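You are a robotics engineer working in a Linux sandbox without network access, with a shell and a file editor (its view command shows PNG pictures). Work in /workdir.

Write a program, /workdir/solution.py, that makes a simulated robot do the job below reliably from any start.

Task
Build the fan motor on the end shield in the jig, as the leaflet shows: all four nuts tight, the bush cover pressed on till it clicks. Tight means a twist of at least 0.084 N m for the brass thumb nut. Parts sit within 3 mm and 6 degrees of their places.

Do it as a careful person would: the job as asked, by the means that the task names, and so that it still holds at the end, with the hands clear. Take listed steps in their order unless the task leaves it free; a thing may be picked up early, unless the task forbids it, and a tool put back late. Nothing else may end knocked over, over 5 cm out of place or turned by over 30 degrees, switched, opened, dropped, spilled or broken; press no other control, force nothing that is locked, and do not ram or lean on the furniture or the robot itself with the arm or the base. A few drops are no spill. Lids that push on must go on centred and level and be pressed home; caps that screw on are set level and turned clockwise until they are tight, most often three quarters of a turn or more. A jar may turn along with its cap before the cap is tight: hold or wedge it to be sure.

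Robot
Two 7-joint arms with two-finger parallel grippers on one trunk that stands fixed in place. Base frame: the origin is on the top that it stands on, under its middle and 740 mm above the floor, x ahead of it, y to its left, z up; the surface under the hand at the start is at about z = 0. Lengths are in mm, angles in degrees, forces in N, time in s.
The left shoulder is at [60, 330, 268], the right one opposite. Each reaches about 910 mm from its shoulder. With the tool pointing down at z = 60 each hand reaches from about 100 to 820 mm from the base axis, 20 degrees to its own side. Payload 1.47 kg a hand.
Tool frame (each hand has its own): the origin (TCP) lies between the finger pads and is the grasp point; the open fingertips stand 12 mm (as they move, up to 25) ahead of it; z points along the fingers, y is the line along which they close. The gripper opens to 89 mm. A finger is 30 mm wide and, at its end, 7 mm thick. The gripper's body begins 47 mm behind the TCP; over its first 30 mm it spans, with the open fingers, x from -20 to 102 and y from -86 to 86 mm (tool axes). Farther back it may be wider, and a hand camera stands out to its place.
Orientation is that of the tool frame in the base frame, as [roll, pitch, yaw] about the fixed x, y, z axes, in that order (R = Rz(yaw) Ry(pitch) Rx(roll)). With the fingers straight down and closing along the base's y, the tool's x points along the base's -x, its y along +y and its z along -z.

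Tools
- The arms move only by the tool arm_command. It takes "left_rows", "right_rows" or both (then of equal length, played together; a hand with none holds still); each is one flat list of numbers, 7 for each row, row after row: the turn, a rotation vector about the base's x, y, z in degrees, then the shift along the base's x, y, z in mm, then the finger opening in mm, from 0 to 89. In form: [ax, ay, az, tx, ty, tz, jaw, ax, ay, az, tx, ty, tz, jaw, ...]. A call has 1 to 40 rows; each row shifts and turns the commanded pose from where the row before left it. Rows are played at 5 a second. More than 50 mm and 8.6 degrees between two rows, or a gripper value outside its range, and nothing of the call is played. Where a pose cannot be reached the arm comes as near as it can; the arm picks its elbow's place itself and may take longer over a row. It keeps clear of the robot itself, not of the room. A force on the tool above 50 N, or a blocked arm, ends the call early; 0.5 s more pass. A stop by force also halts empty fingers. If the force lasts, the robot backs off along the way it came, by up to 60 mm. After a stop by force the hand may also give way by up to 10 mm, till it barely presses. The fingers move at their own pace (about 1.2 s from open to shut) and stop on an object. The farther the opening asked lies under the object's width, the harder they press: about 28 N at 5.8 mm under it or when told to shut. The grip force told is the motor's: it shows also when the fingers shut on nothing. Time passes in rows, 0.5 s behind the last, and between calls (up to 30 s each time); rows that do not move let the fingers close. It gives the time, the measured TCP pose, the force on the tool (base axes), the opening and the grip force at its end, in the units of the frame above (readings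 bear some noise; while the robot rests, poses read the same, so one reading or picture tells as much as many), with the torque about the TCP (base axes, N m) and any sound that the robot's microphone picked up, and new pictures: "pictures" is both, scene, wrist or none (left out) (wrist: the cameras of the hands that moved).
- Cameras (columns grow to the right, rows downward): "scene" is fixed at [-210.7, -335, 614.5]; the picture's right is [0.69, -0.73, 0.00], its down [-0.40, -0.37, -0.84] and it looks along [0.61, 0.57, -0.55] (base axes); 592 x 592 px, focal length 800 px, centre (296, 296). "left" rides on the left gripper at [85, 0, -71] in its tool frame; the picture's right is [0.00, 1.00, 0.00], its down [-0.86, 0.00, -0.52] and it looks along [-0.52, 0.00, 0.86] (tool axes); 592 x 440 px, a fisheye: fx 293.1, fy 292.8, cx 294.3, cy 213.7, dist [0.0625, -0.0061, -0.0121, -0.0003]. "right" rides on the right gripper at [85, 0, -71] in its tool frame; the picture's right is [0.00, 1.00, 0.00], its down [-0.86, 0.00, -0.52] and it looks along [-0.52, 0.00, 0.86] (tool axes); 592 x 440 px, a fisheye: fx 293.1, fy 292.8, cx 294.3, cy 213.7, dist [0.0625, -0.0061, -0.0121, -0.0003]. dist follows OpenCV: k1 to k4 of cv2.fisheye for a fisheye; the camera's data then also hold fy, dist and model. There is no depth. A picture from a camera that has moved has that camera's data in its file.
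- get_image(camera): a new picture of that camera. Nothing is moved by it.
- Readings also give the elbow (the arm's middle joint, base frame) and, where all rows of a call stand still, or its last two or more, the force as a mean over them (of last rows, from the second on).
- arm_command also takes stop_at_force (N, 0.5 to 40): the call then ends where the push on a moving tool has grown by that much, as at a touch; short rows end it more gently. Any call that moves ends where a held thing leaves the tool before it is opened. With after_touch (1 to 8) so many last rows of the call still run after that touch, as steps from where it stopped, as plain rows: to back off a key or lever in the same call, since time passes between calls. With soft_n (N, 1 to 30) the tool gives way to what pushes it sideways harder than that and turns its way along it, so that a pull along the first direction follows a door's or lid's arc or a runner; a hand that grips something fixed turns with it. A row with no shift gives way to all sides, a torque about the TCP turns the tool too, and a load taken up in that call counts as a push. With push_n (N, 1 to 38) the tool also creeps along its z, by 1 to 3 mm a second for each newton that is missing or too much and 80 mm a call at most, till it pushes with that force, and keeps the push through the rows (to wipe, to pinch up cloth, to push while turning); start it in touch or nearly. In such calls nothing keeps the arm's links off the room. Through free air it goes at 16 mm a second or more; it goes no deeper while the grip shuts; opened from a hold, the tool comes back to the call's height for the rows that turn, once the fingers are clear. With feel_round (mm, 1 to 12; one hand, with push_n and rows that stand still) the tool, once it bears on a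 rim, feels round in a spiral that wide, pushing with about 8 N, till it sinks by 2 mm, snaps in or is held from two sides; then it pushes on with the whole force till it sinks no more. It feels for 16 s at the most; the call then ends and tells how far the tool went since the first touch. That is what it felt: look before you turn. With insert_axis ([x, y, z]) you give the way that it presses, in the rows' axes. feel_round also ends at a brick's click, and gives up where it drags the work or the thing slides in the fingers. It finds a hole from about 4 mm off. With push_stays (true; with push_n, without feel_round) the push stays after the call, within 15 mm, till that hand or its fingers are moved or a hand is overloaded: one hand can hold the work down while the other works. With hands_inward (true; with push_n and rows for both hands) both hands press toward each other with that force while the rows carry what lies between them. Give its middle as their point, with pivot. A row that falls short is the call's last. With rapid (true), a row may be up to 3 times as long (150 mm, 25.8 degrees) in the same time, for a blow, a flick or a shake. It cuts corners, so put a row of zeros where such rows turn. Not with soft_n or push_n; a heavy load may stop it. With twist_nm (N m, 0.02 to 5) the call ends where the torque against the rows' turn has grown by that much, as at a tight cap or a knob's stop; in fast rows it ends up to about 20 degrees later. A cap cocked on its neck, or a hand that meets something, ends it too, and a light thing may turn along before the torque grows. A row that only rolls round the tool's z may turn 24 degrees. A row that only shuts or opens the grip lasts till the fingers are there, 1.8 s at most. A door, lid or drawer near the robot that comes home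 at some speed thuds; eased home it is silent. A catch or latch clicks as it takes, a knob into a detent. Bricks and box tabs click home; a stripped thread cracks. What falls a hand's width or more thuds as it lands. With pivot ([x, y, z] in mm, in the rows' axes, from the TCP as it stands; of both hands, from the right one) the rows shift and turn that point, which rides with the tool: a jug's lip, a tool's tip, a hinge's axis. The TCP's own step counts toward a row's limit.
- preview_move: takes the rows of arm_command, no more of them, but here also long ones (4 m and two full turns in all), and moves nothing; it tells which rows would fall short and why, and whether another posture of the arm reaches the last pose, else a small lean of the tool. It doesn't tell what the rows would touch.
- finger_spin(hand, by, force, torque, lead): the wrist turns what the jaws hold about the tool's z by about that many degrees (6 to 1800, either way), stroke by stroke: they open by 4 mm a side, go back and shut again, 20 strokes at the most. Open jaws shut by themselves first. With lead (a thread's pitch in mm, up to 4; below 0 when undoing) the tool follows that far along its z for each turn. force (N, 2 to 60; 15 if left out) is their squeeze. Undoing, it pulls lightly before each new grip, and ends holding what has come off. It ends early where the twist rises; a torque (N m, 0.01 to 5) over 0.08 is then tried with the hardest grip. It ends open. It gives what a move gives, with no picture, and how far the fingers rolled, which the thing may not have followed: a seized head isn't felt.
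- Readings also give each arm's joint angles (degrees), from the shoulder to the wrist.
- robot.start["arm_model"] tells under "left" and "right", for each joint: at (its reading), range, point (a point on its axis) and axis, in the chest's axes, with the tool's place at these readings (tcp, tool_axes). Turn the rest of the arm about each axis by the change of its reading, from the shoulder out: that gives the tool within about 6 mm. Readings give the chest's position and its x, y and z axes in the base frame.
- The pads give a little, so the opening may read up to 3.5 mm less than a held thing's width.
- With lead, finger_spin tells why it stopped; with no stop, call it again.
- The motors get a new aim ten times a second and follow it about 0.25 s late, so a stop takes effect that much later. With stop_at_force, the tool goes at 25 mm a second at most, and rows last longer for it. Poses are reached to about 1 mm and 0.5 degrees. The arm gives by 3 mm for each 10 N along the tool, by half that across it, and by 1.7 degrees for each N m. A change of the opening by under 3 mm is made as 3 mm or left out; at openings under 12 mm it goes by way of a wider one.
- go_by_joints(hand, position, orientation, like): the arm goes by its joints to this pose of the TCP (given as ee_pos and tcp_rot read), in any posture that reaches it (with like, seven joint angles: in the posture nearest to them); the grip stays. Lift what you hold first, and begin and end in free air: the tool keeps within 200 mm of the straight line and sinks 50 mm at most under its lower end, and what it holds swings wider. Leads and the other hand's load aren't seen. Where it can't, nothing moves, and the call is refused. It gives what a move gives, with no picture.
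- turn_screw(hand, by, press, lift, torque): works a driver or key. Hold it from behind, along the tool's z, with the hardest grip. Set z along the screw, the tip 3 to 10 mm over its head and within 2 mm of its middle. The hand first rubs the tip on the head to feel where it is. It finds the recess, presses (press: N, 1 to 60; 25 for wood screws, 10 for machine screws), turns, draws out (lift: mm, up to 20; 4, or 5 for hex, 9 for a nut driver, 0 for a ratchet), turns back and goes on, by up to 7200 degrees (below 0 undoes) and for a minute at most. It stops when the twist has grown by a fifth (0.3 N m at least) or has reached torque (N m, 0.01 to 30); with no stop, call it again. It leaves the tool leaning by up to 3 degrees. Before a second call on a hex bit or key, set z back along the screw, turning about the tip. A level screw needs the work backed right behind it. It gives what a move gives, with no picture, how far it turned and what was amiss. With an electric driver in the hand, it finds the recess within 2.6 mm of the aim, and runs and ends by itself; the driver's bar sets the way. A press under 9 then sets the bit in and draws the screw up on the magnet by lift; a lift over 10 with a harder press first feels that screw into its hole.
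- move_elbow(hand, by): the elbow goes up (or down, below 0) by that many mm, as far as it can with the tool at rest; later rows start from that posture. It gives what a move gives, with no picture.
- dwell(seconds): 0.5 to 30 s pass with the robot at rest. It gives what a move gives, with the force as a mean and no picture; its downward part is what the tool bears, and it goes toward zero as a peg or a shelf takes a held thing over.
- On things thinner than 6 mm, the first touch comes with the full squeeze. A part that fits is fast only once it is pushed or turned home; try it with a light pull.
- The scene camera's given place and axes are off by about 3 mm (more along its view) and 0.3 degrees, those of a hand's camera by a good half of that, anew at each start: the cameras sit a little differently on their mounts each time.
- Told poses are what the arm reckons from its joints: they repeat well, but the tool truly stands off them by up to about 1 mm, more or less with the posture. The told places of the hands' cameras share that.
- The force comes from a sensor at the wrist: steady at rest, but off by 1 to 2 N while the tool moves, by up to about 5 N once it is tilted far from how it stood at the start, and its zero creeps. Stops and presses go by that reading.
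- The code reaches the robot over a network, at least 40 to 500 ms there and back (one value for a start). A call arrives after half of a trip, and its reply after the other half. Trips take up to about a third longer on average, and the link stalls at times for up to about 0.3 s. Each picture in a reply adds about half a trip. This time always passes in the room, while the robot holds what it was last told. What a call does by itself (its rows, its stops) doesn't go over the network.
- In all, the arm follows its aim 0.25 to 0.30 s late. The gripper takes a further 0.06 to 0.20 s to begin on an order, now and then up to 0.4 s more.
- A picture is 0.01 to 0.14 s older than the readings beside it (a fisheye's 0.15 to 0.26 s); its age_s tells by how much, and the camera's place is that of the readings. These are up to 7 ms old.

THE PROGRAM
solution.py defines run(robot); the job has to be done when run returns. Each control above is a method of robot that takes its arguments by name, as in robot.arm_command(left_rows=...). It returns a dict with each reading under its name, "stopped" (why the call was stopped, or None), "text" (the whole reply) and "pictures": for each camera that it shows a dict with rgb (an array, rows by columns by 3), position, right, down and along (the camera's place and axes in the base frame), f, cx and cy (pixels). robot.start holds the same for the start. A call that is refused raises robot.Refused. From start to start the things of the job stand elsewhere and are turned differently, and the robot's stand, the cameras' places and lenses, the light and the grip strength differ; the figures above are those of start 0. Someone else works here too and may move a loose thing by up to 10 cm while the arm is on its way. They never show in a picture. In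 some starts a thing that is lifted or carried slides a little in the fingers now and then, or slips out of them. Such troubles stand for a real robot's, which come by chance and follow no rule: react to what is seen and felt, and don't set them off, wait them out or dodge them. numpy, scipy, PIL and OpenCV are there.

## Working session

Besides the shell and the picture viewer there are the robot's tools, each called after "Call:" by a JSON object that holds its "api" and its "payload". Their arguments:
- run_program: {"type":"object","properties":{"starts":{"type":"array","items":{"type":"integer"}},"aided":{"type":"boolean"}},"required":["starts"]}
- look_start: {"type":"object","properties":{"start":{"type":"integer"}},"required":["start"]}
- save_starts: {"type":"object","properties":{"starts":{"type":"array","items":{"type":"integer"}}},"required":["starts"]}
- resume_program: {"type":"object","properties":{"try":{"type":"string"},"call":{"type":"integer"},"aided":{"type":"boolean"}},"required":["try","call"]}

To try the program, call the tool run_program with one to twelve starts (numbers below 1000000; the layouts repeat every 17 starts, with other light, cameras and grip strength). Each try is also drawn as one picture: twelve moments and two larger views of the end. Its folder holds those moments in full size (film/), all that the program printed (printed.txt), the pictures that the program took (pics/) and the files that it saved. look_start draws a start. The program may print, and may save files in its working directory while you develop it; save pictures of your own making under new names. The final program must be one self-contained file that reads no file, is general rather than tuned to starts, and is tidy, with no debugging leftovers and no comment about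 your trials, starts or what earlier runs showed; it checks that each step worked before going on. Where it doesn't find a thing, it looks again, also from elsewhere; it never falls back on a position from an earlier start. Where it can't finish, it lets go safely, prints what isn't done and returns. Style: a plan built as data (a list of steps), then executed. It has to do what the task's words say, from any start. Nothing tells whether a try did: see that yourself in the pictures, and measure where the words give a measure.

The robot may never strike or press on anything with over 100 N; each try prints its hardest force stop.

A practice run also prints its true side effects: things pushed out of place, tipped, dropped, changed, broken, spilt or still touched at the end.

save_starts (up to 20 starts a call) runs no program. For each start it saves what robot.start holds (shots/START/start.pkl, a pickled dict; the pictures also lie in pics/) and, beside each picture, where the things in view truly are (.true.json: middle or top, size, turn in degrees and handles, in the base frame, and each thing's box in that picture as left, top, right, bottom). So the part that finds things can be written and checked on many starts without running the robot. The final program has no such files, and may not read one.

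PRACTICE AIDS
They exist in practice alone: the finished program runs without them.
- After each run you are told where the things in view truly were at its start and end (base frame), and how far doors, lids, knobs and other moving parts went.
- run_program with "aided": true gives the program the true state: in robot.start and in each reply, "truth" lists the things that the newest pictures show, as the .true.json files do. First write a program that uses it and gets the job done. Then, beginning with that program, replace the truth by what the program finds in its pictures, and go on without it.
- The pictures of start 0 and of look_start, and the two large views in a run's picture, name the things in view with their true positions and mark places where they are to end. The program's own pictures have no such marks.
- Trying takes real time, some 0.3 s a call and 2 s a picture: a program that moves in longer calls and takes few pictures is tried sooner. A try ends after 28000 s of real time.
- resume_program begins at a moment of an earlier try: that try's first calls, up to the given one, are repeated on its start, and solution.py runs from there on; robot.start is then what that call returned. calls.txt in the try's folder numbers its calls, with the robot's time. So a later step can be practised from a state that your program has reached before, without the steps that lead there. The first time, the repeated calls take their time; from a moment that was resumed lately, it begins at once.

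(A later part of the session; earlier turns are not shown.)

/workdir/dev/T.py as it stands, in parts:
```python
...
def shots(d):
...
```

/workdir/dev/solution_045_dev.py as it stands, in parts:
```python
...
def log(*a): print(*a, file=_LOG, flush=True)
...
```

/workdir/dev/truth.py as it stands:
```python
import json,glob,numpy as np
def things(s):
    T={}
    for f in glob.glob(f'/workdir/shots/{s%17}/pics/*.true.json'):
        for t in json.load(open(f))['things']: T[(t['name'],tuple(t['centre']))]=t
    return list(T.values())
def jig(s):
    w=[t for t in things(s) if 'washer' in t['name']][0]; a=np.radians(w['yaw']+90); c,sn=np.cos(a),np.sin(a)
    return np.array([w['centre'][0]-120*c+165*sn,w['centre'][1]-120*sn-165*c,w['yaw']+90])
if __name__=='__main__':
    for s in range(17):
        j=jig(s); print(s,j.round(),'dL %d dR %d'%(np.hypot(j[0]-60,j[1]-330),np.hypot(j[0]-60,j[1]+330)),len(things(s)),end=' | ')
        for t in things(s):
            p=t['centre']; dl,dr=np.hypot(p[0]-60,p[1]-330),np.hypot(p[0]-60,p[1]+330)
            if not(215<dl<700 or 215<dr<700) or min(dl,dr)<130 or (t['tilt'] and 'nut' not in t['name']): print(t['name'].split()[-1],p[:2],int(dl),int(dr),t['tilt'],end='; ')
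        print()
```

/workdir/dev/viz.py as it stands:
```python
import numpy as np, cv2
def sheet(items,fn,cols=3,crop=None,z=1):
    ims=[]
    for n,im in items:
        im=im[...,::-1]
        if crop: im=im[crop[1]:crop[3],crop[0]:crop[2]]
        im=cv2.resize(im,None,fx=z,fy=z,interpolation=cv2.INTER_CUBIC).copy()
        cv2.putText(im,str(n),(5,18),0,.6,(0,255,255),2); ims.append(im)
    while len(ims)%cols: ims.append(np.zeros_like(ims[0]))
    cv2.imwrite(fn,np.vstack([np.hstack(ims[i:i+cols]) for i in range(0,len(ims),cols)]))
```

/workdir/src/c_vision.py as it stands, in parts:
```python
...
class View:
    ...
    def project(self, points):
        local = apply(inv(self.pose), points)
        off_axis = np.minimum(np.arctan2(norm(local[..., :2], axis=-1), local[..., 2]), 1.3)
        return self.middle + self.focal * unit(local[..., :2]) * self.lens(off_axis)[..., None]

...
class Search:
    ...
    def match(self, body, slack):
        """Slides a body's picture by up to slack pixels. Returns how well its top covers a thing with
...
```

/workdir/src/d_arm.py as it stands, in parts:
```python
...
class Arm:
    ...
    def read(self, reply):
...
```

```bash
cd /workdir; cat dev/probe9.py; cat dev/wrap.py; cat dev/T.py; cat dev/t52.py; cat dev/t50.py
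```

```text
ALWAYS, SOME, COUNT = [0, 14, 7], [1, 2, 3, 5, 6, 15], 3
def _lies(job, robot, arm, part, tag, about):
    seen = {}
    for c in (arm.name, 'scene'):
        for t in robot.r.get_image(camera=c).get('truth') or []:
            if _N.get(t['name']) is part: seen[tuple(t['centre'])] = t
    out = [f"{t['centre']} jig{apply(inv(job.bench.motor.pose), t['centre']).round()} tilt {t['tilt']}" for t in seen.values()
           if not any(norm(o.middle - t['centre']) < 8 for o in job.bench.of_kind(part))]
    log(' ' + tag, part.name, *out); return ' '.join(out)
def _run(robot):
    rng = np.random.default_rng(int(abs(robot.start['pictures']['scene']['rgb'].astype(int).sum())))
    job = Job(robot); job.survey([s.part for s in PLAN]); b = job.bench
    for k in rng.permutation([*ALWAYS, *rng.choice(SOME, COUNT, replace=False)]):
        step = PLAN[k]; log('PROBE', k, step.part.name, 'call', _S.n); job.vain_searches = 0; fell = '?'; notes = []; spared = []
        try:
            move = job.fetch(step); arm = move.arm; hold = arm.hold
            spared = b.of_kind(step.part)
            route = next(b.routes(arm, arm.pose, b.lookout(move.release, hold), arm.width, hold))
            way = [p for p in glide(arm.swing(*route), 20) if apart(p, b.motor.pose) > 125] or [arm.pose]
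            i = rng.integers(len(way)); j = max(i - 3, 0)
            if j: job.travel(arm, way[j])
            poses = glide([arm.aim, *way[j:i + 2]], 25)[1:] or [arm.aim]
            rows = np.reshape(arm.rows(poses, arm.jaw)[arm.name + '_rows'], (-1, 7)); rows[-2:, 6] = hold.width + 8
            arm.hold = None; arm.jaw = hold.width + 8; arm.read(robot.arm_command(**{arm.name + '_rows': rows.ravel().tolist()})); arm.rest(6)
            fell = f'from z{way[i][2, 3]:.0f} at {way[i][:2, 3].round()} ' + _lies(job, robot, arm, step.part, 'FELL', way[i])
            kinds = b.of_kind; b.of_kind = lambda part: [t for t in kinds(part) if not any(apart(t.pose, s.pose) < 8 for s in spared)]
            for tries in range(5):
                try: job.recover(); move = job.fetch(step); break
                except job.troubles as e: notes.append(str(e)); log(' TROUBLE', e)
            else: raise Impasse('gave up')
            arm = move.arm; _S.tag = 'held'; arm.look(); t = _true(arm.load)
            result = f"HELD tilt {t and t['tilt']} off {t and (t['centre'] - arm.load.middle).round()}"
        except (Impasse, *job.troubles) as e: result = f'FAILED {e}'
        b.__dict__.pop('of_kind', None)
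        log('RESULT', step.part.name, fell, '=>', result, notes); print(step.part.name, fell, '=>', result, len(notes))
        with suppress(*job.troubles): job.recover()
_wrapped = run
def run(robot):
    _wrapped(robot)
    raise SystemError('end of probe')


# ======== development wrapper ========
import pickle as _pk, hashlib as _hl, time as _tm, traceback as _tb
np.set_printoptions(precision=1, suppress=True, linewidth=250)
_LOG = open('log.txt', 'w'); _META = open('meta.pkl', 'wb'); _T0 = _tm.time()
_N = {'bronze bush':BUSH,'wound stator':STATOR,'cage rotor':ROTOR,'blue spacer':SPACER,'front end shield':FRONT_SHIELD,'white shaft collar':COLLAR,'box capacitor':CAPACITOR,'brass thumb nut':NUT,'black bush cover':COVER,'felt oil ring':FELT,'red fibre washer':WASHER}
class _S: n = 0; truth = None; job = None; clock = 0; tag = ''; step = -1
def log(*a): print(*a, file=_LOG, flush=True)
def _save(**k): _pk.dump(k, _META); _META.flush()
def _d(t): return f'{t.part.name}@{t.middle} ax{t.pose[:3,2].round(2).tolist()} yaw{bearing(t.pose[:3,0]):.0f}'
def _true(t):
    c = [x for x in _S.truth or [] if _N.get(x['name']) is t.part]
    return min(c, key=lambda x: norm(x['centre'] - t.middle)) if c else None
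def _ts(t):
    x = _true(t); return '' if not x else f"TRUE {x['centre']} yaw {x['yaw']} tilt {x['tilt']} z {x['foot_top_z']}"
def _aside(o, h):
    b = np.array([60, 330 if h == 'left' else -330, 0]); w = o[h+'_ee_pos'] + Rotation.from_euler('xyz', o[h+'_tcp_rot'], degrees=True).apply((0, 0, -247))
    return np.cross(unit((w - b) * (1, 1, 0)), o[h+'_elbow'] - b)[2]
class _Proxy:
    def __init__(s, r): s.r = r; s.start = r.start; s.Refused = r.Refused
    def __getattr__(s, name):
        def call(**kw):
            try: o = getattr(s.r, name)(**kw)
            except s.Refused as e: log('  REFUSED', name, e); raise
            finally: _S.n += 1
            h = kw.get('hand') or ('left' if 'left_rows' in kw else 'right'); rows = kw.get(h + '_rows', [])
            ex = [l[:230] for l in o['text'].split('\n') if not l.startswith(('left_', 'right_', 'chest', 'clock', 'left joints', 'right joints', 'truth', 'head pan', 'hardest press', 'stops so far'))]
            ex = ['TOUCH' if 'as was asked' in l else l for l in ex]
            if name == 'preview_move':
                if 'every row' not in o['text']: log('  .', _S.n, 'preview', h[0], ex)
                return o
            if o.get('pictures'): _S.truth = o.get('truth')
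            _S.clock = o['clock']; opt = {k: v for k, v in kw.items() if 'rows' not in k and k not in ('hand', 'like', 'orientation', 'position')}
            log('  .', _S.n, f"{o['clock']:.0f}s", h[0], name if name != 'arm_command' else f'{len(rows)//7}r j{rows[-1]:.0f}', *(f'{k[:7]}={v}' for k, v in opt.items()), np.array(o[h+'_ee_pos']), 'F', np.array(o[h+'_contact_force']), 'w', o[h+'_width'], o[h+'_finger_force'], 'e%.0f/%.0f' % (o[h+'_joint angles'][2], _aside(o, h)), *ex, *(['OFF', np.round(kw['like']), np.round(o[h+'_joint angles'])] if 'like' in kw and max(abs(np.subtract(kw['like'], o[h+'_joint angles']))) > 8 else []))
            return o
        return call
def _trace(cls, name, before=None, after=None):
    f = getattr(cls, name)
    def g(*a, **k):
        old = _S.tag
        if cls is Job and name != 'check_load': _S.tag = name
        try:
            if before: before(*a, **k)
            r = f(*a, **k)
            if after: after(r, *a, **k)
            return r
        finally: _S.tag = old
    setattr(cls, name, g)
def _state(job):
    b = job.bench
    return b and dict(jig=b.motor.pose, leaflet=b.room[-1].pose, room_jig=b.room[len(ROBOT)].pose, loose=[(t.part.name, t.pose, t.ends_known) for t in b.loose], step=len(PLAN) - len(b.unfitted), mounts=[a.mount for a in job.arms], homes=[a.home for a in job.arms], jaws=[a.jaw for a in job.arms])
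def _shot(r, arm):
    _save(kind='shot', n=_S.n, tag=_S.tag, md5=_hl.md5(r[0]['rgb'].tobytes()).hexdigest(), cam={k: v for k, v in r[0].items() if k != 'rgb'}, tool=r[1], w=r[2], mount=arm.mount, hand=arm.name, truth=_S.truth, state=_state(_S.job), load=arm.hold and (arm.hold.load.part.name, arm.hold.load.pose, arm.hold.width))
_trace(Arm, 'shoot', after=_shot)
def _init(r, job, robot): _S.job = job
_trace(Job, '__init__', after=_init)
def _fit(job, step):
    st = _state(job); log(f"STEP {st['step']} {step.part.name} call {_S.n} t {_S.clock:.0f} real {_tm.time()-_T0:.0f}"); _save(kind='step', n=_S.n, state=st)
_trace(Job, 'fit', before=_fit)
_trace(Job, 'survey', after=lambda r, job, *a: log('SURVEY jig', job.bench.motor.pose[:3, 3], round(bearing(job.bench.motor.pose[:3, 0]), 1), 'missing', [p.name for p in job.bench.missing()]))
_trace(Job, 'find'); _trace(Job, 'fetch'); _trace(Job, 'set_down')
_trace(Job, 'take', before=lambda job, t, m: log(' TAKE', m.arm.name[0], 'use' if m.hold.useful else 'SHIFT', _d(t), m.arm.stance(m.grasp).round(), '>', m.arm.stance(m.release).round()))
_trace(Bench, 'inspect', after=lambda r, b, v, t: log(' INSPECT', _d(t), '->', r and _d(r), 'score %.2f' % _S.score, _ts(r or t)))
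def _cl(job, arm): _S.before = arm.hold.load
_trace(Job, 'check_load', before=_cl, after=lambda r, job, arm, *a: arm.hold and log(' LOAD shift', arm.hold.load.middle - _S.before.middle, 'lean %.1f' % arm.hold.upright_lean, _d(arm.load), _ts(arm.load)))
_trace(Job, 'insert', after=lambda r, job, arm, rel, step: log(' INSERTED', r, 'height %.1f' % job.height(arm, step), 'off', apply(inv(job.bench.motor.pose), arm.load.pose[:3, 3]) - step.seat))
def _vf(r, view, body, *a, **k):
    if body.shape is SHAFT_TIP: return
    if _S.tag in ('insert', 'set_down') or _S.tag == 'survey' and a[0][2] == 2: log('   fit', getattr(getattr(body, 'part', None), 'name', len(body.shape)), 'share %.2f' % r[1], r[0].middle - body.middle, 'turn %.1f' % turn_between(r[0].pose, body.pose))
_ft = find_tip
def find_tip(*a):
    r = _ft(*a); log('   TIP', r[:3, 3]); return r
_ex = examine
def examine(*a):
    r = _ex(*a); _S.score = r[1]; return r
_trace(Arm, 'calibrate', after=lambda r, arm, *a: log('CAL', arm.name, arm.mount[:3, 3] - CAMERA[:3, 3]))
_trace(View, 'fit', after=_vf)
def _after(r, job, step):
    if AIDED_CHECK and _S.truth is not None:
        arm = max(job.arms, key=lambda a: stride(a.pose, a.home)); _S.tag = 'after'; arm.look()
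        log(' AFTER', step.part.name, apply(job.bench.motor.pose, step.seat), _ts(Thing(step.part.shape, job.bench.motor.pose @ frame(step.seat), step.part)))
_trace(Job, 'fit', after=_after)
def _err(name):
    f = getattr(Job, name)
    def g(*a):
        try: return f(*a)
        except BaseException as e: log(' TROUBLE', name, e); raise
    setattr(Job, name, g)
_err('fit'); _err('recover'); _err('survey')
_soe = hollowness
def hollowness(view, nut):
    r = _soe(view, nut); x = _true(nut)
    t = None if not x else x['tilt'] > 90 if nut.upright else bool(heading(x['yaw']) @ nut.pose[:3, 2] > 0)
    log(' OPEN_END %.2f' % r, 'true', t); _save(kind='nut', n=_S.n, pose=nut.pose, said=r, true=t)
    return r
_run = run
def run(robot):
    try: _run(_Proxy(robot))
    except BaseException:
        log(_tb.format_exc()); print(_tb.format_exc()[-300:])
    log(f'END t {_S.clock:.0f} real {_tm.time()-_T0:.0f}')
import sys,pickle,glob,os,time; sys.path.insert(0,'/workdir/dev')
for f in sorted(glob.glob('/workdir/src/*.py')): exec(compile(open(f).read(),f,'exec'))
from viz import sheet
import truth as TR
np.set_printoptions(precision=2,suppress=True,linewidth=200)
NAMES={'bronze bush':BUSH,'wound stator':STATOR,'cage rotor':ROTOR,'blue spacer':SPACER,'front end shield':FRONT_SHIELD,'white shaft collar':COLLAR,'box capacitor':CAPACITOR,'brass thumb nut':NUT,'black bush cover':COVER,'felt oil ring':FELT,'red fibre washer':WASHER}
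def true_pose(t):
    p=NAMES[t['name']]; h=t['size'][2]
    if t['tilt']>45: return frame(t['centre'],(0,0,t['yaw']+((90 if t['centre'][:2]==[404,268] else -90) if p is ROTOR else 0)))@frame(turn=(0,-90,0))@frame((0,0,-h/2))
    return frame((*t['centre'][:2],t['foot_top_z'][0]),(0,0,t['yaw']+(90 if p is CAPACITOR else 0)))
def sets():
    for d in sorted(glob.glob('/workdir/runs/01[03]_start*')): yield int(d.split('start')[1]),pickle.load(open(d+'/P.pkl','rb'))
def mk(c,mount=None): return View(c,c['tool'],c['w'],CAMERA if mount is None else mount)
def overlay(v,bodies,size=300,pad=10,col=((0,255,255),(255,0,255)),blockers=()):
    uv=[v.project(p[v.shows(p,blockers)]) for p in (b.outline(v.eye)[0] for b in bodies)]; a=np.vstack(uv)
    if not len(a): return np.zeros((size,size,3),np.uint8)
    lo,hi=a.min(0)-pad,a.max(0)+pad; c=(lo+hi)/2; h=max(hi-lo)/2; k=size/(2*h); A=np.array([[k,0,-k*(c[0]-h)],[0,k,-k*(c[1]-h)]])
    im=cv2.warpAffine(v.rgb,A,(size,size),flags=cv2.INTER_CUBIC); im=(255*(np.clip(im,0,255)/255.)**.7).astype(np.uint8)
    for i,u in enumerate(uv):
        for p in u: cv2.circle(im,tuple(np.round((A@[*p,1])*16).astype(int)),10,col[i%len(col)],-1,cv2.LINE_AA,4)
    return im
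def leaflet_true(s):
    for _,P in sets():
        if _%17!=s%17: continue
        for n,c in P.items():
            if n[0] in 'lrc':
                for t in c['truth']:
                    if 'leaflet' in t['name']: return frame((*t['centre'][:2],0),(0,0,t['yaw']+90))@frame((-96.5,0,0))
def known_true(s,P):
    J=P['J']; K=[Body(ROBOT,np.eye(4)),Body(JIG+REAR_SHIELD+RACK+WALLS+BEYOND_BENCH,J)]
    K+=[Body(p.shape,J@frame((120,y,20))) for p,y in ((WASHER,165),(FELT,220),(FELT,275))]
    L=leaflet_true(s)
    return K+([Body(LEAFLET,L)] if L is not None else [Body(LEAFLET,J@frame((190,0,0)))])

def calibrated():
    if os.path.exists('/workdir/dev/cal.pkl'): C=pickle.load(open('/workdir/dev/cal.pkl','rb'))
    else:
        C={}
        for s,P in sets():
            for h in ('left','right'):
                vs=[mk(c) for n,c in P.items() if n[0]==h[0]]
                sh=np.median([-(inv(v.tool)@v.fit(Body(pad_shape(v.width),v.tool),(1.5,1.5,1.5,0,0,0),axes=v.tool)[0].pose)[:3,3] for v in vs],0)
                M=frame(sh)@CAMERA
                cs=[mk(c,M) for n,c in P.items() if n[0]=='c' and c['hand']==h and c['of']['name']=='jig']
                z=np.mean([v.fit(Body(JIG+REAR_SHIELD,P['J']),(2,2,2,0,0,1),[v.hand])[0].pose[2,3] for v in cs]) if cs else -.5
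                C[s,h]=(M,z)
        pickle.dump(C,open('/workdir/dev/cal.pkl','wb'))
    for s,P in sets():
        V={}
        for n,c in P.items():
            if n[0] in 'lrc':
                M,z=C[s,c['hand']]; V[n]=View(c,raised(c['tool'],-z),c['w'],M); V[n].truth=[t for t in c['truth'] if t['name'] in NAMES]; V[n].of=c.get('of')
        yield s,P,V
W=[CAPACITOR,BUSH,BUSH,STATOR,ROTOR,SPACER,FRONT_SHIELD,NUT,NUT,NUT,NUT,COVER,COLLAR]
LEAF={0:(225,-8,-3),1:(223,52,-2),2:(220,-20,0),3:(223,-4,-1),4:(177,-36,-6),5:(217,-32,4),6:(205,94,0),7:(216,59,-4),8:(235,12,0),9:(202,-4,-2),10:(226,-8,3),11:(225,-28,2),12:(235,-88,1),13:(210,-76,-2),14:(207,8,1),15:(222,56,4),16:(219,20,-2)}
def leaflet_true(s):
    j=TR.jig(s); l=LEAF[s%17]; return frame((*j[:2],0),(0,0,j[2]))@frame((*l[:2],0),(0,0,l[2]))
def tthings(ts): return [Thing(NAMES[t['name']].shape,true_pose(t),NAMES[t['name']]) for t in ts if t['name'] in NAMES]

import hashlib
PARTS={p.name:p for p in NAMES.values()}
def meta(d):
    out=[]
    with open(d+'/meta.pkl','rb') as f:
        while True:
            try: out.append(pickle.load(f))
            except EOFError: return out
def shots(d):
    ims={}
    for f in glob.glob(d+'/pics/*.png'):
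        im=np.ascontiguousarray(cv2.imread(f)[...,::-1]); ims[hashlib.md5(im.tobytes()).hexdigest()]=im
    out=[]
    for m in meta(d):
        if m['kind']=='shot' and m['md5'] in ims:
            m['cam']['rgb']=ims[m['md5']]; m['view']=View(m['cam'],m['tool'],m['w'],m['mount']); out.append(m)
    return out
def bench_of(st):
    b=Bench((),st['room_jig'],st['leaflet'],[s.part for s in PLAN]); b.motor=Body(b.motor.shape,st['jig'])
    for s in PLAN[:st['step']]: b.build(s)
    b.loose=[Thing(PARTS[n].shape,p,PARTS[n],k) for n,p,k in st['loose']]; return b
exec(open('/workdir/dev/T.py').read())
S=[m for m in shots('/workdir/runs/045_start706') if m['tool'][2,3]<80]
for m in S:
    v=m['view']; t=bench_of(m['state']).of_kind(CAPACITOR)[0]
    seen,sc=examine(v,t,t); seen,sc=examine(v,seen,t)
    f=v.fit(seen.flipped(),(1,1,0,0,0,2),[v.hand])[0]
    print(m['n'],t.pose[:3,2].round(2),'->',seen.pose[:3,2].round(2),seen.middle.round(1),'%.2f'%sc,'top %.2f flipped %.2f'%(top_share(v,seen),top_share(v,f)))
exec(open('/workdir/dev/T.py').read())
S=[m for m in shots('/workdir/runs/045_start706') if m['tool'][2,3]<100]
items=[]
for m in S[:8]:
    v=m['view']; u=v.project(np.array([408,33,7.])); k=3
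    im=cv2.warpAffine(m['cam']['rgb'],np.array([[k,0,160-k*u[0]],[0,k,160-k*u[1]]]),(320,320),flags=cv2.INTER_CUBIC)
    items.append((str(m['n']),im))
sheet(items,'/workdir/dev/a.png',4)
```

```bash
cd /workdir; for s in 3 5 6 11; do echo "== $s"; grep -n -i "cover" runs/046_start$s/log.txt | tail -12; done; for s in 0 4 2; do echo "== $s"; grep -n -i "shield" runs/046_start$s/log.txt | tail -22; done
```

```text
== 3
102:PROBE 14 cover call 124
109: INSPECT cover@[396.6 -85.9   8.2] ax[0.0, 0.0, 1.0] yaw0 -> cover@[396.5 -83.9   8.2] ax[0.0, 0.0, 1.0] yaw-0 score 0.68 TRUE [396.0, -84.0, 8.0] yaw 48.0 tilt 0 z [0.0, 17.0]
110: TAKE l use cover@[396.5 -83.9   8.2] ax[0.0, 0.0, 1.0] yaw-0 [-51. 533.  32.   6.   0.] > [-31. 222. 116.  31.   0.]
119: FELL cover [401.0, -32.0, 8.0] jig[ 151. -247.    8.] tilt 180
136: INSPECT cover@[398.3 -33.4   8.2] ax[0.0, 0.0, 1.0] yaw-0 -> cover@[401.  -31.2   8.2] ax[0.0, 0.0, 1.0] yaw-0 score 0.55 TRUE [401.0, -32.0, 8.0] yaw -142.0 tilt 180 z [0.0, 17.0]
137: TAKE l use cover@[401.  -31.2   8.2] ax[0.0, 0.0, 1.0] yaw-0 [-47. 497.  32.   2.   0.] > [-31. 222. 116.  31.   0.]
144:RESULT cover from z123 at [388. -54.] [401.0, -32.0, 8.0] jig[ 151. -247.    8.] tilt 180 => HELD tilt 180 off [ 1. -0.  0.] []
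== 5
46:PROBE 14 cover call 61
55: INSPECT cover@[379.3  18.6   8.2] ax[0.0, 0.0, 1.0] yaw0 -> cover@[378.7  18.9   8.2] ax[0.0, 0.0, 1.0] yaw0 score 0.77 TRUE [379.0, 20.0, 8.0] yaw -9.0 tilt 0 z [0.0, 17.0]
56: TAKE l use cover@[378.7  18.9   8.2] ax[0.0, 0.0, 1.0] yaw0 [-44. 445.  32.  44.  -0.] > [-28. 304. 116. -17.   0.]
63: FELL cover
74: INSPECT cover@[394.6  95.7   8.2] ax[0.0, 0.0, 1.0] yaw-0 -> cover@[395.5  93.2   8.2] ax[0.0, 0.0, 1.0] yaw0 score 0.46 
75: TAKE l use cover@[395.5  93.2   8.2] ax[0.0, 0.0, 1.0] yaw0 [-35. 411.  32.  35.   0.] > [-28. 304. 116. -17.   0.]
82:RESULT cover from z111 at [378.  19.]  => HELD tilt 180 off [0. 1. 0.] []
== 6
315:PROBE 14 cover call 365
322: INSPECT cover@[ 397.5 -240.3    8.2] ax[0.0, 0.0, 1.0] yaw0 -> cover@[ 398.  -236.1    8.2] ax[0.0, 0.0, 1.0] yaw0 score 0.75 TRUE [398.0, -236.0, 8.0] yaw -165.0 tilt 0 z [0.0, 17.0]
323: TAKE r use cover@[ 398.  -236.1    8.2] ax[0.0, 0.0, 1.0] yaw0 [ 16. 351.  32.  -1.  -0.] > [ 70. 418. 116.  20.   0.]
332: FELL cover [435.0, -150.0, 8.0] jig[ 235. -214.    8.] tilt 180
343: INSPECT cover@[ 434.9 -152.2    8.2] ax[0.0, 0.0, 1.0] yaw-0 -> cover@[ 434.6 -150.1    8.2] ax[0.0, 0.0, 1.0] yaw0 score 0.70 TRUE [435.0, -150.0, 8.0] yaw -123.0 tilt 180 z [0.0, 17.0]
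344: TAKE r use cover@[ 434.6 -150.1    8.2] ax[0.0, 0.0, 1.0] yaw0 [ 26. 416.  32.   4.   0.] > [ 70. 418. 116.  20.   0.]
351:RESULT cover from z111 at [332. -76.] [435.0, -150.0, 8.0] jig[ 235. -214.    8.] tilt 180 => HELD tilt 180 off [-0.  0. -0.] []
== 11
167:PROBE 14 cover call 199
171: INSPECT cover@[185.1 205.1   8.2] ax[0.0, 0.0, 1.0] yaw-0 -> cover@[185.  204.3   8.2] ax[0.0, 0.0, 1.0] yaw-0 score 0.75 TRUE [185.0, 204.0, 8.0] yaw 23.0 tilt 0 z [0.0, 17.0]
172: TAKE l SHIFT cover@[185.  204.3   8.2] ax[0.0, 0.0, 1.0] yaw-0 [-45. 181.  32.   0. -10.] > [-74. 363.  32.   0. -10.]
187: INSPECT cover@[160.  -16.8   8.2] ax[0.0, -0.0, 1.0] yaw-164 -> cover@[159.9 -16.7   8.2] ax[0.0, -0.0, 1.0] yaw-164 score 0.67 TRUE [160.0, -17.0, 8.0] yaw -6.0 tilt 0 z [0.0, 17.0]
188: TAKE l use cover@[159.9 -16.7   8.2] ax[0.0, -0.0, 1.0] yaw-164 [-74. 361.  32.   0.   0.] > [-28. 304. 116. -17.   0.]
196: FELL cover [274.0, 73.0, 8.0] jig[  42. -118.    8.] tilt 180
215: INSPECT cover@[274.6  72.5   8.2] ax[0.0, 0.0, 1.0] yaw0 -> cover@[274.1  73.1   8.2] ax[0.0, 0.0, 1.0] yaw0 score 0.49 TRUE [274.0, 73.0, 8.0] yaw 175.0 tilt 180 z [0.0, 17.0]
216: TAKE l use cover@[274.1  73.1   8.2] ax[0.0, 0.0, 1.0] yaw0 [-50. 334.  32. -25.  -0.] > [-28. 304. 116. -17.   0.]
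223:RESULT cover from z118 at [252.  68.] [274.0, 73.0, 8.0] jig[  42. -118.    8.] tilt 180 => HELD tilt 180 off [ 0. -1.  1.] []
== 0
522:PROBE 7 front shield call 653
530: INSPECT front shield@[356.9  47.1  12.5] ax[0.0, 0.0, 1.0] yaw53 -> front shield@[356.7  47.7  12.5] ax[0.0, 0.0, 1.0] yaw53 score 0.88 TRUE [356.0, 47.0, 13.0] yaw 53.0 tilt 0 z [0.0, 25.0]
531: TAKE l use front shield@[356.7  47.7  12.5] ax[0.0, 0.0, 1.0] yaw53 [-44. 410.  34.   7.  -0.] > [-15. 249.  98.  15.   0.]
540: FELL front shield [393.0, 165.0, 17.0] jig[ 93. -99.  17.] tilt 160
551: INSPECT front shield@[393.2 161.4  12.5] ax[0.0, 0.0, 1.0] yaw0 -> None score 0.24 TRUE [393.0, 165.0, 17.0] yaw -91.0 tilt 160 z [-5.0, 39.0]
561: INSPECT front shield@[392.1 165.6  12.5] ax[0.0, 0.0, 1.0] yaw-3 -> front shield@[394.1 162.   12.5] ax[0.0, 0.0, 1.0] yaw2 score 0.30 TRUE [393.0, 165.0, 17.0] yaw -91.0 tilt 160 z [-5.0, 39.0]
562: TAKE l use front shield@[394.1 162.   12.5] ax[0.0, 0.0, 1.0] yaw2 [-27. 374.  34. -61.   0.] > [-15. 249.  98.  15.   0.]
569:RESULT front shield from z136 at [341. 133.] [393.0, 165.0, 17.0] jig[ 93. -99.  17.] tilt 160 => HELD tilt 160 off [-1.  2.  4.] []
== 4
43:PROBE 7 front shield call 56
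53: INSPECT front shield@[ 61.5 179.   12.5] ax[0.0, 0.0, 1.0] yaw-1 -> None score 0.15 TRUE [103.0, 126.0, 13.0] yaw 70.0 tilt 0 z [0.0, 25.0]
62: INSPECT front shield@[103.8 125.5  12.5] ax[0.0, 0.0, 1.0] yaw70 -> front shield@[101.8 126.7  12.5] ax[0.0, 0.0, 1.0] yaw70 score 0.78 TRUE [103.0, 126.0, 13.0] yaw 70.0 tilt 0 z [0.0, 25.0]
63: TAKE r use front shield@[101.8 126.7  12.5] ax[0.0, 0.0, 1.0] yaw70 [  85.  459.   34. -105.   -0.] > [ 63. 582.  98. -18.   0.]
72: FELL front shield [208.0, 142.0, 16.0] jig[ -53. -117.   16.] tilt 163
87: INSPECT front shield@[208.4 141.2  12.5] ax[0.0, 0.0, 1.0] yaw68 -> None score 0.28 TRUE [208.0, 142.0, 16.0] yaw 158.0 tilt 163 z [-5.0, 36.0]
98: INSPECT front shield@[210.5 141.3  12.5] ax[0.0, 0.0, 1.0] yaw72 -> None score 0.26 TRUE [208.0, 142.0, 16.0] yaw 158.0 tilt 163 z [-5.0, 36.0]
109: INSPECT front shield@[210.5 141.   12.5] ax[0.0, 0.0, 1.0] yaw71 -> None score 0.26 TRUE [208.0, 142.0, 16.0] yaw 158.0 tilt 163 z [-5.0, 36.0]
120: INSPECT front shield@[210.4 141.4  12.5] ax[0.0, 0.0, 1.0] yaw69 -> None score 0.26 TRUE [208.0, 142.0, 16.0] yaw 158.0 tilt 163 z [-5.0, 36.0]
131: INSPECT front shield@[209.8 141.2  12.5] ax[0.0, 0.0, 1.0] yaw72 -> None score 0.27 TRUE [208.0, 142.0, 16.0] yaw 158.0 tilt 163 z [-5.0, 36.0]
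142: INSPECT front shield@[210.  141.5  12.5] ax[0.0, 0.0, 1.0] yaw70 -> None score 0.30 TRUE [208.0, 142.0, 16.0] yaw 158.0 tilt 163 z [-5.0, 36.0]
143: TROUBLE the front shield is not clearly seen
154: INSPECT front shield@[210.6 141.5  12.5] ax[0.0, 0.0, 1.0] yaw71 -> None score 0.30 TRUE [208.0, 142.0, 16.0] yaw 158.0 tilt 163 z [-5.0, 36.0]
165: INSPECT front shield@[210.3 141.5  12.5] ax[0.0, 0.0, 1.0] yaw70 -> None score 0.29 TRUE [208.0, 142.0, 16.0] yaw 158.0 tilt 163 z [-5.0, 36.0]
176: INSPECT front shield@[210.2 141.3  12.5] ax[0.0, 0.0, 1.0] yaw73 -> None score 0.29 TRUE [208.0, 142.0, 16.0] yaw 158.0 tilt 163 z [-5.0, 36.0]
187: INSPECT front shield@[210.1 141.1  12.5] ax[0.0, 0.0, 1.0] yaw73 -> None score 0.26 TRUE [208.0, 142.0, 16.0] yaw 158.0 tilt 163 z [-5.0, 36.0]
198: INSPECT front shield@[210.6 141.5  12.5] ax[0.0, 0.0, 1.0] yaw71 -> front shield@[209.2 138.2  12.5] ax[0.0, 0.0, 1.0] yaw72 score 0.31 TRUE [208.0, 142.0, 16.0] yaw 158.0 tilt 163 z [-5.0, 36.0]
199: TAKE l use front shield@[209.2 138.2  12.5] ax[0.0, 0.0, 1.0] yaw72 [-52. 243.  34. -56.  -0.] > [-28. 304.  98. -17.   0.]
206:RESULT front shield from z113 at [190. 152.] [208.0, 142.0, 16.0] jig[ -53. -117.   16.] tilt 163 => HELD tilt 163 off [0. 3. 3.] ['the front shield is not clearly seen']
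== 2
301: INSPECT front shield@[106.    8.8  12.5] ax[0.0, 0.0, 1.0] yaw52 -> front shield@[106.9   7.7  12.5] ax[0.0, 0.0, 1.0] yaw52 score 0.85 TRUE [107.0, 8.0, 13.0] yaw 52.0 tilt 0 z [0.0, 25.0]
302: TAKE l SHIFT front shield@[106.9   7.7  12.5] ax[0.0, 0.0, 1.0] yaw52 [-80. 337.  30.  42. -20.] > [-74. 415.  30.   0. -20.]
314: INSPECT front shield@[170.3 -54.7  12.5] ax[-0.0, 0.0, 1.0] yaw-164 -> front shield@[175.4 -52.7  12.5] ax[-0.0, 0.0, 1.0] yaw-159 score 0.85 TRUE [175.0, -53.0, 13.0] yaw 21.0 tilt 0 z [0.0, 25.0]
315: TAKE l use front shield@[175.4 -52.7  12.5] ax[-0.0, 0.0, 1.0] yaw-159 [-73. 400.  34.   5.  -0.] > [-48. 359.  98. -42.   0.]
323: FELL front shield
337: INSPECT front shield@[148.6  38.   12.5] ax[0.0, 0.0, 1.0] yaw59 -> front shield@[152.6  39.6  12.5] ax[0.0, 0.0, 1.0] yaw59 score 0.31 
338: TAKE r use front shield@[152.6  39.6  12.5] ax[0.0, 0.0, 1.0] yaw59 [ 76. 381.  34. -17.  -0.] > [ 59. 461.  98.  31.   0.]
345: TROUBLE the fingers did not close on the front shield
363: INSPECT front shield@[150.7  37.1  12.5] ax[0.0, 0.0, 1.0] yaw58 -> front shield@[152.7  39.7  12.5] ax[0.0, 0.0, 1.0] yaw59 score 0.32 TRUE [149.0, 39.0, 13.0] yaw -31.0 tilt 180 z [0.0, 25.0]
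364: TAKE r use front shield@[152.7  39.7  12.5] ax[0.0, 0.0, 1.0] yaw59 [ 76. 381.  34. -17.  -0.] > [ 59. 461.  98.  31.   0.]
371: TROUBLE the fingers did not close on the front shield
388: INSPECT front shield@[150.2  37.4  12.5] ax[0.0, 0.0, 1.0] yaw59 -> front shield@[152.2  40.4  12.5] ax[0.0, 0.0, 1.0] yaw59 score 0.30 
389: TAKE r use front shield@[152.2  40.4  12.5] ax[0.0, 0.0, 1.0] yaw59 [ 76. 382.  34. -17.  -0.] > [ 59. 461.  98.  31.   0.]
396: TROUBLE the fingers did not close on the front shield
413: INSPECT front shield@[150.3  37.5  12.5] ax[0.0, 0.0, 1.0] yaw58 -> None score 0.30 
416: INSPECT front shield@[152.8  40.3  12.5] ax[0.0, 0.0, 1.0] yaw59 -> front shield@[153.   40.4  12.5] ax[0.0, 0.0, 1.0] yaw59 score 0.33 
417: TAKE r use front shield@[153.   40.4  12.5] ax[0.0, 0.0, 1.0] yaw59 [ 76. 382.  34. -17.   0.] > [ 59. 461.  98.  31.   0.]
423: TROUBLE the fingers did not close on the front shield
440: INSPECT front shield@[151.3  39.3  12.5] ax[0.0, 0.0, 1.0] yaw59 -> front shield@[153.1  41.1  12.5] ax[0.0, 0.0, 1.0] yaw59 score 0.34 TRUE [150.0, 40.0, 13.0] yaw -31.0 tilt 180 z [0.0, 25.0]
441: TAKE r use front shield@[153.1  41.1  12.5] ax[0.0, 0.0, 1.0] yaw59 [ 76. 383.  34. -17.   0.] > [ 59. 461.  98.  31.   0.]
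448: TROUBLE the fingers did not close on the front shield
449:RESULT front shield from z137 at [175. -53.]  => FAILED gave up ['the fingers did not close on the front shield', 'the fingers did not close on the front shield', 'the fingers did not close on the front shield', 'the fingers did not close on the front shield', 'the fingers did not close on the front shield']
```

```bash
cd /workdir/dev; cat > t53.py <<'E'
exec(open('/workdir/dev/T.py').read())
def crop(m,p,k=3,size=300):
    v=m['view']; u=v.project(np.array(p,float)); h=size/2
    im=cv2.warpAffine(m['cam']['rgb'],np.array([[k,0,h-k*u[0]],[0,k,h-k*u[1]]]),(size,size),flags=cv2.INTER_CUBIC)
    return (255*(im/255.)**.7).astype(np.uint8)
items=[]
for s,n,p in ((3,0,(396,-84,8)),(3,1,(401,-32,8)),(5,0,(379,20,8)),(5,1,(395,93,8)),(6,0,(398,-236,8)),(6,1,(435,-150,8)),(11,0,(185,204,8)),(11,1,(274,73,8)),(0,1,(393,165,17)),(4,1,(208,142,16)),(2,1,(149,39,13)),(2,0,(175,-53,13))):
    S=[m for m in shots(f'/workdir/runs/046_start{s}') if m['tool'][2,3]<120 and norm(m['tool'][:2,3]-p[:2])<12 and not m['load']]
    m=S[0]; items.append((f'{s} {m["n"]} {"inv" if n else "up"}',crop(m,p,3 if p[2]<10 else 2)))
sheet(items,'/workdir/dev/a.png',4)
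E
python3 t53.py
```

```text
(no output)
```

View /workdir/dev/a.png

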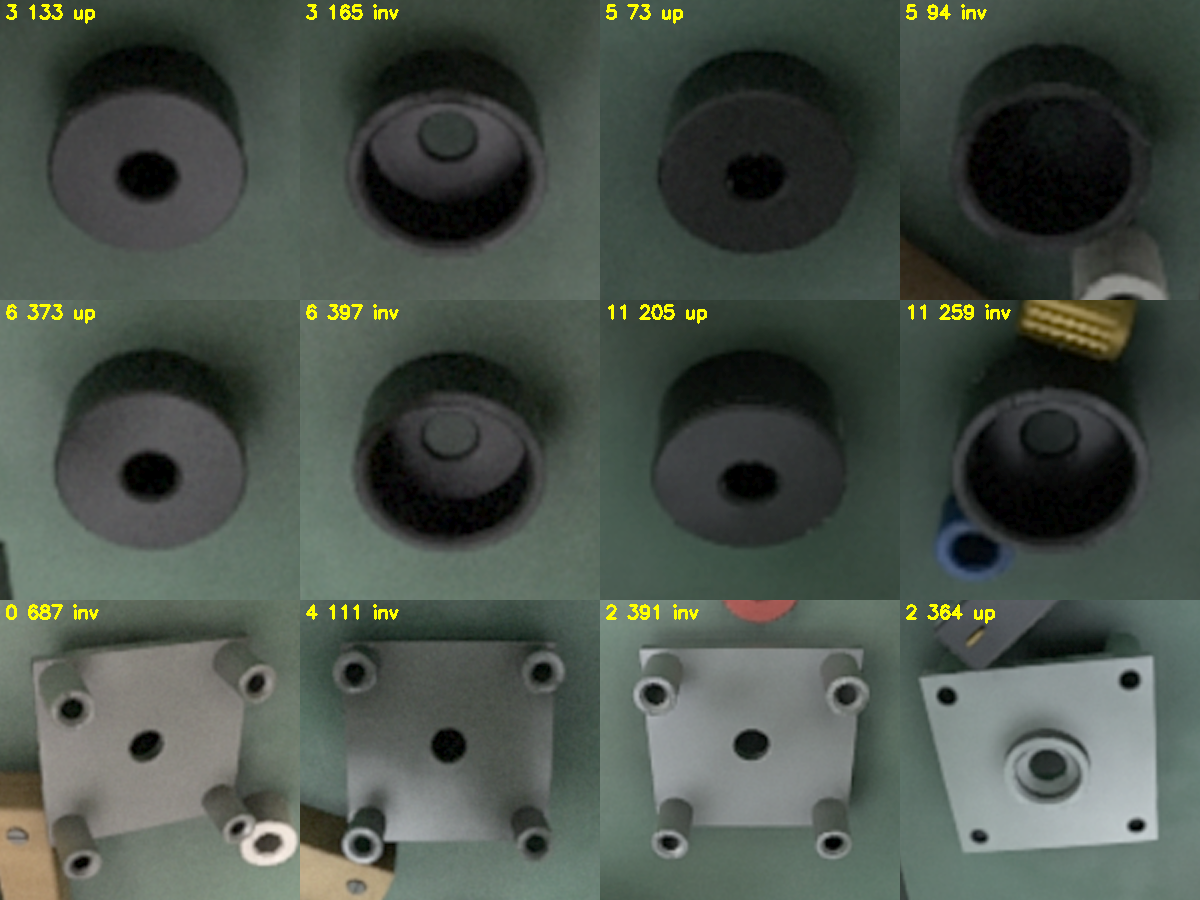

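```bash
cd /workdir; cat > dev/t54.py <<'E'
import glob,re,numpy as np
n=0
for d in sorted(glob.glob('/workdir/runs/0*_start*')):
    r=int(d.split('/')[-1][:3])
    if r not in (22,24,27,30,34,45): continue
    try: L=open(d+'/log.txt').read().split('\n')
    except: continue
    n+=1
    jig=None
    for i,l in enumerate(L):
        m=re.match(r'SURVEY jig \[\s*(\S+)\s+(\S+)',l)
        if m: jig=np.array([float(m[1]),float(m[2])])
        if 'slipped' in l and 'TROUBLE' in l:
            c=[x for x in L[:i] if x.startswith('  .') and '[' in x and 'preview' not in x][-2:]
            ps=[np.array(re.search(r'\[([^\]]*)\] F',x)[1].split(),float) for x in c]
            nxt=[x for x in L[i:i+120] if x.startswith(' TAKE')][:1]
            print(d.split('/')[-1],l.split('the ')[-1][:14],c[-1].split()[4],'d %.0f>%.0f z %.0f>%.0f'%(np.linalg.norm(ps[0][:2]-jig),np.linalg.norm(ps[1][:2]-jig),ps[0][2],ps[1][2]),(nxt[0][6:75] if nxt else 'NONE'))
print(n)
E
python3 dev/t54.py
```

```text
045_start704 nut has slippe 6r d 308>308 z 27>67 l use nut@[ 302.3 -137.9    8.5] ax[0.0, 0.0, 1.0] yaw-0 [-63. 527.  
045_start705 bush has slipp go_by_joints d 237>205 z 119>132 r SHIFT bush@[526.7 169.3   7.7] ax[-0.44, 0.9, 0.0] yaw116 [ 46. 680
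045_start706 capacitor has  go_by_joints d 139>97 z 87>125 l SHIFT capacitor@[409.8  25.9   7.5] ax[0.26, -0.96, 0.0] yaw-75 [-4
045_start707 rotor has slip 7r d 233>234 z 104>137 r use rotor@[392.8 -70.5  49.2] ax[0.0, 0.0, 1.0] yaw-0 [ 38. 422. 10
045_start707 spacer has sli 5r d 107>107 z 28>67 l use spacer@[157.5 160.5   5.9] ax[0.0, 0.0, 1.0] yaw-0 [-60. 196.  
045_start707 nut has slippe go_by_joints d 142>34 z 147>176 r SHIFT nut@[236.1 -13.5   6.3] ax[-0.28, -0.96, 0.0] yaw-106 [ 61. 3
045_start707 cover has slip 5r d 314>314 z 32>71 r use cover@[ 385.4 -167.8    8.2] ax[0.0, 0.0, 1.0] yaw0 [ 26. 364. 
045_start708 nut has slippe go_by_joints d 283>218 z 110>110 l use nut@[216.6  29.4   6.3] ax[-0.95, 0.31, 0.0] yaw162 [-61. 347. 
045_start709 nut has slippe go_by_joints d 124>151 z 68>63 r use nut@[485.9 -45.3   6.3] ax[0.75, -0.67, 0.0] yaw-42 [ 35. 510. 
045_start709 collar has sli 1r d 0>0 z 130>130 l use collar@[439.6  22.6   7.9] ax[0.0, 0.0, 1.0] yaw-0 [-39. 488.  
045_start710 nut has slippe 6r d 159>159 z 32>70 r use nut@[ 281.  -277.8    6.3] ax[-0.86, 0.51, 0.0] yaw150 [ 11. 23
24
```

```bash
cd /workdir; grep -h RESULT runs/046_start*/log.txt | cut -c8-190 | sort
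```

```text
bush from z119 at [366. 173.] [360.0, 174.0, 7.0] jig[ 60. 110.   7.] tilt 0 => HELD tilt 0 off [1. 0. 1.] []
bush from z69 at [225. -99.] [225.0, -100.0, 7.0] jig[ -25. -113.    7.] tilt 0 => HELD tilt 0 off [ 0. -0.  0.] []
bush from z69 at [241. 115.] [247.0, 121.0, 8.0] jig[ -10. -103.    8.] tilt 90 => HELD tilt 180 off [0. 0. 0.] []
bush from z69 at [245.  70.] [247.0, 70.0, 7.0] jig[-53. -94.   7.] tilt 0 => HELD tilt 0 off [-0.  0.  1.] []
bush from z69 at [466. 261.] [468.0, 245.0, 7.0] jig[ 57. 141.   7.] tilt 0 => HELD tilt 0 off [ 0. -1. -0.] []
capacitor from z101 at [287. 208.] [305.0, 193.0, 16.0] jig[  5. 129.  16.] tilt 0 => HELD tilt 0 off [ 1. -1. -0.] []
capacitor from z110 at [373.  61.] [381.0, 63.0, 18.0] jig[  81. -101.   18.] tilt 90 => HELD tilt 0 off [-0. -0.  0.] []
capacitor from z117 at [329.  58.] [317.0, 48.0, 16.0] jig[  91. -106.   16.] tilt 0 => HELD tilt 0 off [ 1. -0. -1.] []
capacitor from z126 at [57. 87.] [59.0, 84.0, 16.0] jig[-141.   20.   16.] tilt 0 => HELD tilt 0 off [ 1.  0. -0.] []
capacitor from z87 at [108.  45.] [141.0, 45.0, 8.0] jig[ -32. -232.    8.] tilt 90 => HELD tilt 0 off [ 1. -1. -0.] []
capacitor from z87 at [191. -81.] [207.0, -55.0, 8.0] jig[ -93. -119.    8.] tilt 90 => HELD tilt 0 off [0. 1. 0.] []
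capacitor from z87 at [197.  76.] [214.0, 79.0, 16.0] jig[  -4. -157.   16.] tilt 0 => HELD tilt 0 off [1. 0. 0.] []
capacitor from z87 at [252.  33.] [258.0, 26.0, 18.0] jig[   8. -189.   18.] tilt 90 => HELD tilt 0 off [ 0. -1. -0.] []
capacitor from z87 at [270. -23.] [267.0, -52.0, 8.0] jig[  17. -167.    8.] tilt 90 => HELD tilt 0 off [-0. -0.  0.] []
capacitor from z87 at [440.  62.] [403.0, 9.0, 8.0] jig[103. -55.   8.] tilt 90 => HELD tilt 0 off [1. 1. 0.] []
capacitor from z90 at [363. 421.] [340.0, 425.0, 18.0] jig[ 40. 161.  18.] tilt 90 => HELD tilt 0 off [-0. -0.  1.] []
capacitor from z92 at [377.  28.] [356.0, -7.0, 16.0] jig[106. -21.  16.] tilt 0 => HELD tilt 0 off [1. 1. 0.] []
collar from z107 at [ 422. -119.] [464.0, -183.0, 8.0] jig[ 164. -247.    8.] tilt 180 => HELD tilt 180 off [ 1. -0.  0.] []
collar from z108 at [317.  18.] [320.0, 30.0, 8.0] jig[  20. -134.    8.] tilt 0 => HELD tilt 0 off [ 0.  0. -0.] []
collar from z110 at [259.  80.] [254.0, 74.0, 8.0] jig[   4. -141.    8.] tilt 0 => HELD tilt 0 off [ 0.  0. -0.] []
collar from z123 at [261. -26.] [228.0, -20.0, 8.0] jig[  76. -217.    8.] tilt 0 => HELD tilt 0 off [ 0.  0. -0.] []
collar from z71 at [273. -11.]  => HELD tilt 180 off [ 0. -0. -0.] []
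collar from z71 at [364.  79.] [360.0, 71.0, 8.0] jig[105. -59.   8.] tilt 0 => HELD tilt 0 off [-0.  0.  0.] []
collar from z72 at [238. -68.] [242.0, -64.0, 8.0] jig[ -58. -128.    8.] tilt 0 => HELD tilt 0 off [ 0. -1.  1.] []
collar from z72 at [365. 139.] [358.0, 180.0, 8.0] jig[ 58. -84.   8.] tilt 180 => HELD tilt 180 off [ 0. -0.  0.] []
cover ? => FAILED the cover has slipped []
cover ? => FAILED the left arm does not get there []
cover from z107 at [ 378. -115.] [410.0, -119.0, 8.0] jig[ 110. -183.    8.] tilt 0 => HELD tilt 0 off [ 0.  1. -0.] []
cover from z109 at [ 250. -114.] [275.0, -109.0, 8.0] jig[ -24. -173.    8.] tilt 0 => HELD tilt 0 off [ 1. -0. -0.] []
cover from z111 at [ 191. -153.] [185.0, -170.0, 8.0] jig[ -65. -183.    8.] tilt 0 => HELD tilt 0 off [ 0. -0. -0.] []
cover from z111 at [332. -76.] [435.0, -150.0, 8.0] jig[ 235. -214.    8.] tilt 180 => HELD tilt 180 off [-0.  0. -0.] []
cover from z111 at [378.  19.]  => HELD tilt 180 off [0. 1. 0.] []
cover from z118 at [252.  68.] [274.0, 73.0, 8.0] jig[  42. -118.    8.] tilt 180 => HELD tilt 180 off [ 0. -1.  1.] []
cover from z123 at [388. -54.] [401.0, -32.0, 8.0] jig[ 151. -247.    8.] tilt 180 => HELD tilt 180 off [ 1. -0.  0.] []
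cover from z72 at [416. 116.] [408.0, 104.0, 8.0] jig[115.  -2.   8.] tilt 0 => HELD tilt 0 off [-1.  0. -0.] []
cover from z81 at [172. 141.] [168.0, 139.0, 8.0] jig[-132.  -25.    8.] tilt 0 => HELD tilt 0 off [-1. -1. -0.] []
cover from z97 at [364. -80.] [353.0, -69.0, 8.0] jig[ 103. -184.    8.] tilt 0 => HELD tilt 0 off [ 0. -0.  0.] []
felt ring from z123 at [278. 167.] [290.0, 184.0, 3.0] jig[ 90. 120.   3.] tilt 0 => HELD tilt 0 off [1. 0. 0.] []
felt ring from z131 at [542. 244.]  => FAILED the felt ring is not to be seen []
felt ring from z132 at [410. 440.] [415.0, 454.0, 11.0] jig[115. 190.  11.] tilt 0 => FAILED the felt ring is not to be seen []
front shield from z104 at [211. 103.] [195.0, 97.0, 13.0] jig[ -30. -157.   13.] tilt 0 => HELD tilt 0 off [0. 1. 0.] []
front shield from z113 at [190. 152.] [208.0, 142.0, 16.0] jig[ -53. -117.   16.] tilt 163 => HELD tilt 163 off [0. 3. 3.] ['the front shield is not clearly seen']
front shield from z132 at [259.  12.]  => HELD tilt None off None []
front shield from z136 at [341. 133.] [393.0, 165.0, 17.0] jig[ 93. -99.  17.] tilt 160 => HELD tilt 160 off [-1.  2.  4.] []
front shield from z137 at [175. -53.]  => FAILED gave up ['the fingers did not close on the front shield', 'the fingers did not close on the front shield', 'the fingers did not close 
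front shield from z155 at [256. 530.] [265.0, 527.0, 13.0] jig[-34. 363.  13.] tilt 0 => HELD tilt 0 off [-0.  0. -5.] []
front shield from z80 at [192. 577.] [201.0, 572.0, 13.0] jig[-49. 357.  13.] tilt 0 => HELD tilt 0 off [ 1.  1. -0.] []
front shield from z81 at [185.  79.] [189.0, 69.0, 13.0] jig[-111.    5.   13.] tilt 0 => HELD tilt 0 off [0. 0. 1.] []
front shield from z81 at [213. -56.] [231.0, -66.0, 13.0] jig[ -69. -131.   13.] tilt 0 => HELD tilt 0 off [ 1. -1. -0.] []
front shield from z98 at [129.  86.] [121.0, 88.0, 13.0] jig[-129.   75.   13.] tilt 0 => HELD tilt 0 off [ 1.  1. -0.] []
front shield from z99 at [128. -58.] [130.0, -57.0, 13.0] jig[ -70. -121.   13.] tilt 0 => HELD tilt 0 off [ 1.  1. -0.] []
front shield from z99 at [193. -52.] [175.0, -76.0, 13.0] jig[ -75. -191.   13.] tilt 0 => HELD tilt 0 off [ 1. -1.  0.] []
spacer from z117 at [407. 228.] [445.0, 228.0, 6.0] jig[195.  13.   6.] tilt 180 => HELD tilt 180 off [-0. -0.  0.] []
spacer from z142 at [398. 161.] [427.0, 208.0, 6.0] jig[178. 194.   6.] tilt 0 => HELD tilt 0 off [ 0.  0. -0.] []
spacer from z142 at [458. 154.] [473.0, 134.0, 6.0] jig[140.  65.   6.] tilt 180 => HELD tilt 180 off [-0.  0. -0.] []
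spacer from z67 at [156. 165.] [150.0, 166.0, 6.0] jig[-100.   51.    6.] tilt 0 => HELD tilt 0 off [ 1.  0. -0.] []
spacer from z67 at [308. 409.] [330.0, 374.0, 8.0] jig[ 29. 310.   8.] tilt 90 => HELD tilt 180 off [0. 1. 0.] []
spacer from z67 at [516. 350.] [574.0, 337.0, 6.0] jig[274. 273.   6.] tilt 0 => HELD tilt 0 off [1. 0. 0.] []
spacer from z68 at [202. 186.] [211.0, 181.0, 6.0] jig[ 11. 117.   6.] tilt 0 => HELD tilt 0 off [ 0.  0. -0.] []
spacer from z94 at [455. 298.] [456.0, 283.0, 6.0] jig[156. 219.   6.] tilt 0 => HELD tilt 0 off [ 0.  1. -0.] ['the fingers did not close on the spacer']
stator from z115 at [506. 472.] [466.0, 514.0, 29.0] jig[-133.  329.   29.] tilt 90 => HELD tilt 0 off [ 0. -1. -0.] []
stator from z129 at [337. 490.] [350.0, 363.0, 29.0] jig[50. 99. 29.] tilt 90 => HELD tilt 180 off [ 1. -0.  0.] []
stator from z131 at [413. 348.] [444.0, 351.0, 21.0] jig[194. 136.  21.] tilt 0 => HELD tilt 0 off [ 0. -0.  1.] []
stator from z133 at [358. 228.] [315.0, 276.0, 29.0] jig[ 15. 212.  29.] tilt 90 => HELD tilt 0 off [1. 1. 0.] []
stator from z146 at [359. 342.]  => HELD tilt None off None []
stator from z95 at [255. 328.] [259.0, 315.0, 21.0] jig[-139.   42.   21.] tilt 0 => HELD tilt 0 off [-0.  1. -0.] []
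washer from z117 at [286. 164.] [270.0, 170.0, 2.0] jig[ 70. 106.   2.] tilt 0 => HELD tilt 0 off [0. 0. 0.] []
washer from z127 at [417. 223.] [306.0, 187.0, 2.0] jig[  6. 123.   2.] tilt 0 => HELD tilt 0 off [-0. -0.  0.] []
washer from z128 at [409. 303.] [409.0, 273.0, 2.0] jig[110. 109.   2.] tilt 180 => HELD tilt 180 off [0. 0. 0.] []
washer from z131 at [382. 165.] [391.0, 174.0, 2.0] jig[ 91. 109.   2.] tilt 0 => HELD tilt 0 off [ 1. -0. -1.] ['the washer has slipped']
washer from z97 at [369. 279.] [371.0, 260.0, 10.0] jig[121. 145.  10.] tilt 0 => FAILED the washer is not to be seen []
washer from z98 at [370. 179.] [425.0, 175.0, 2.0] jig[176. 161.   2.] tilt 0 => HELD tilt 0 off [-0. -1. -0.] []
```

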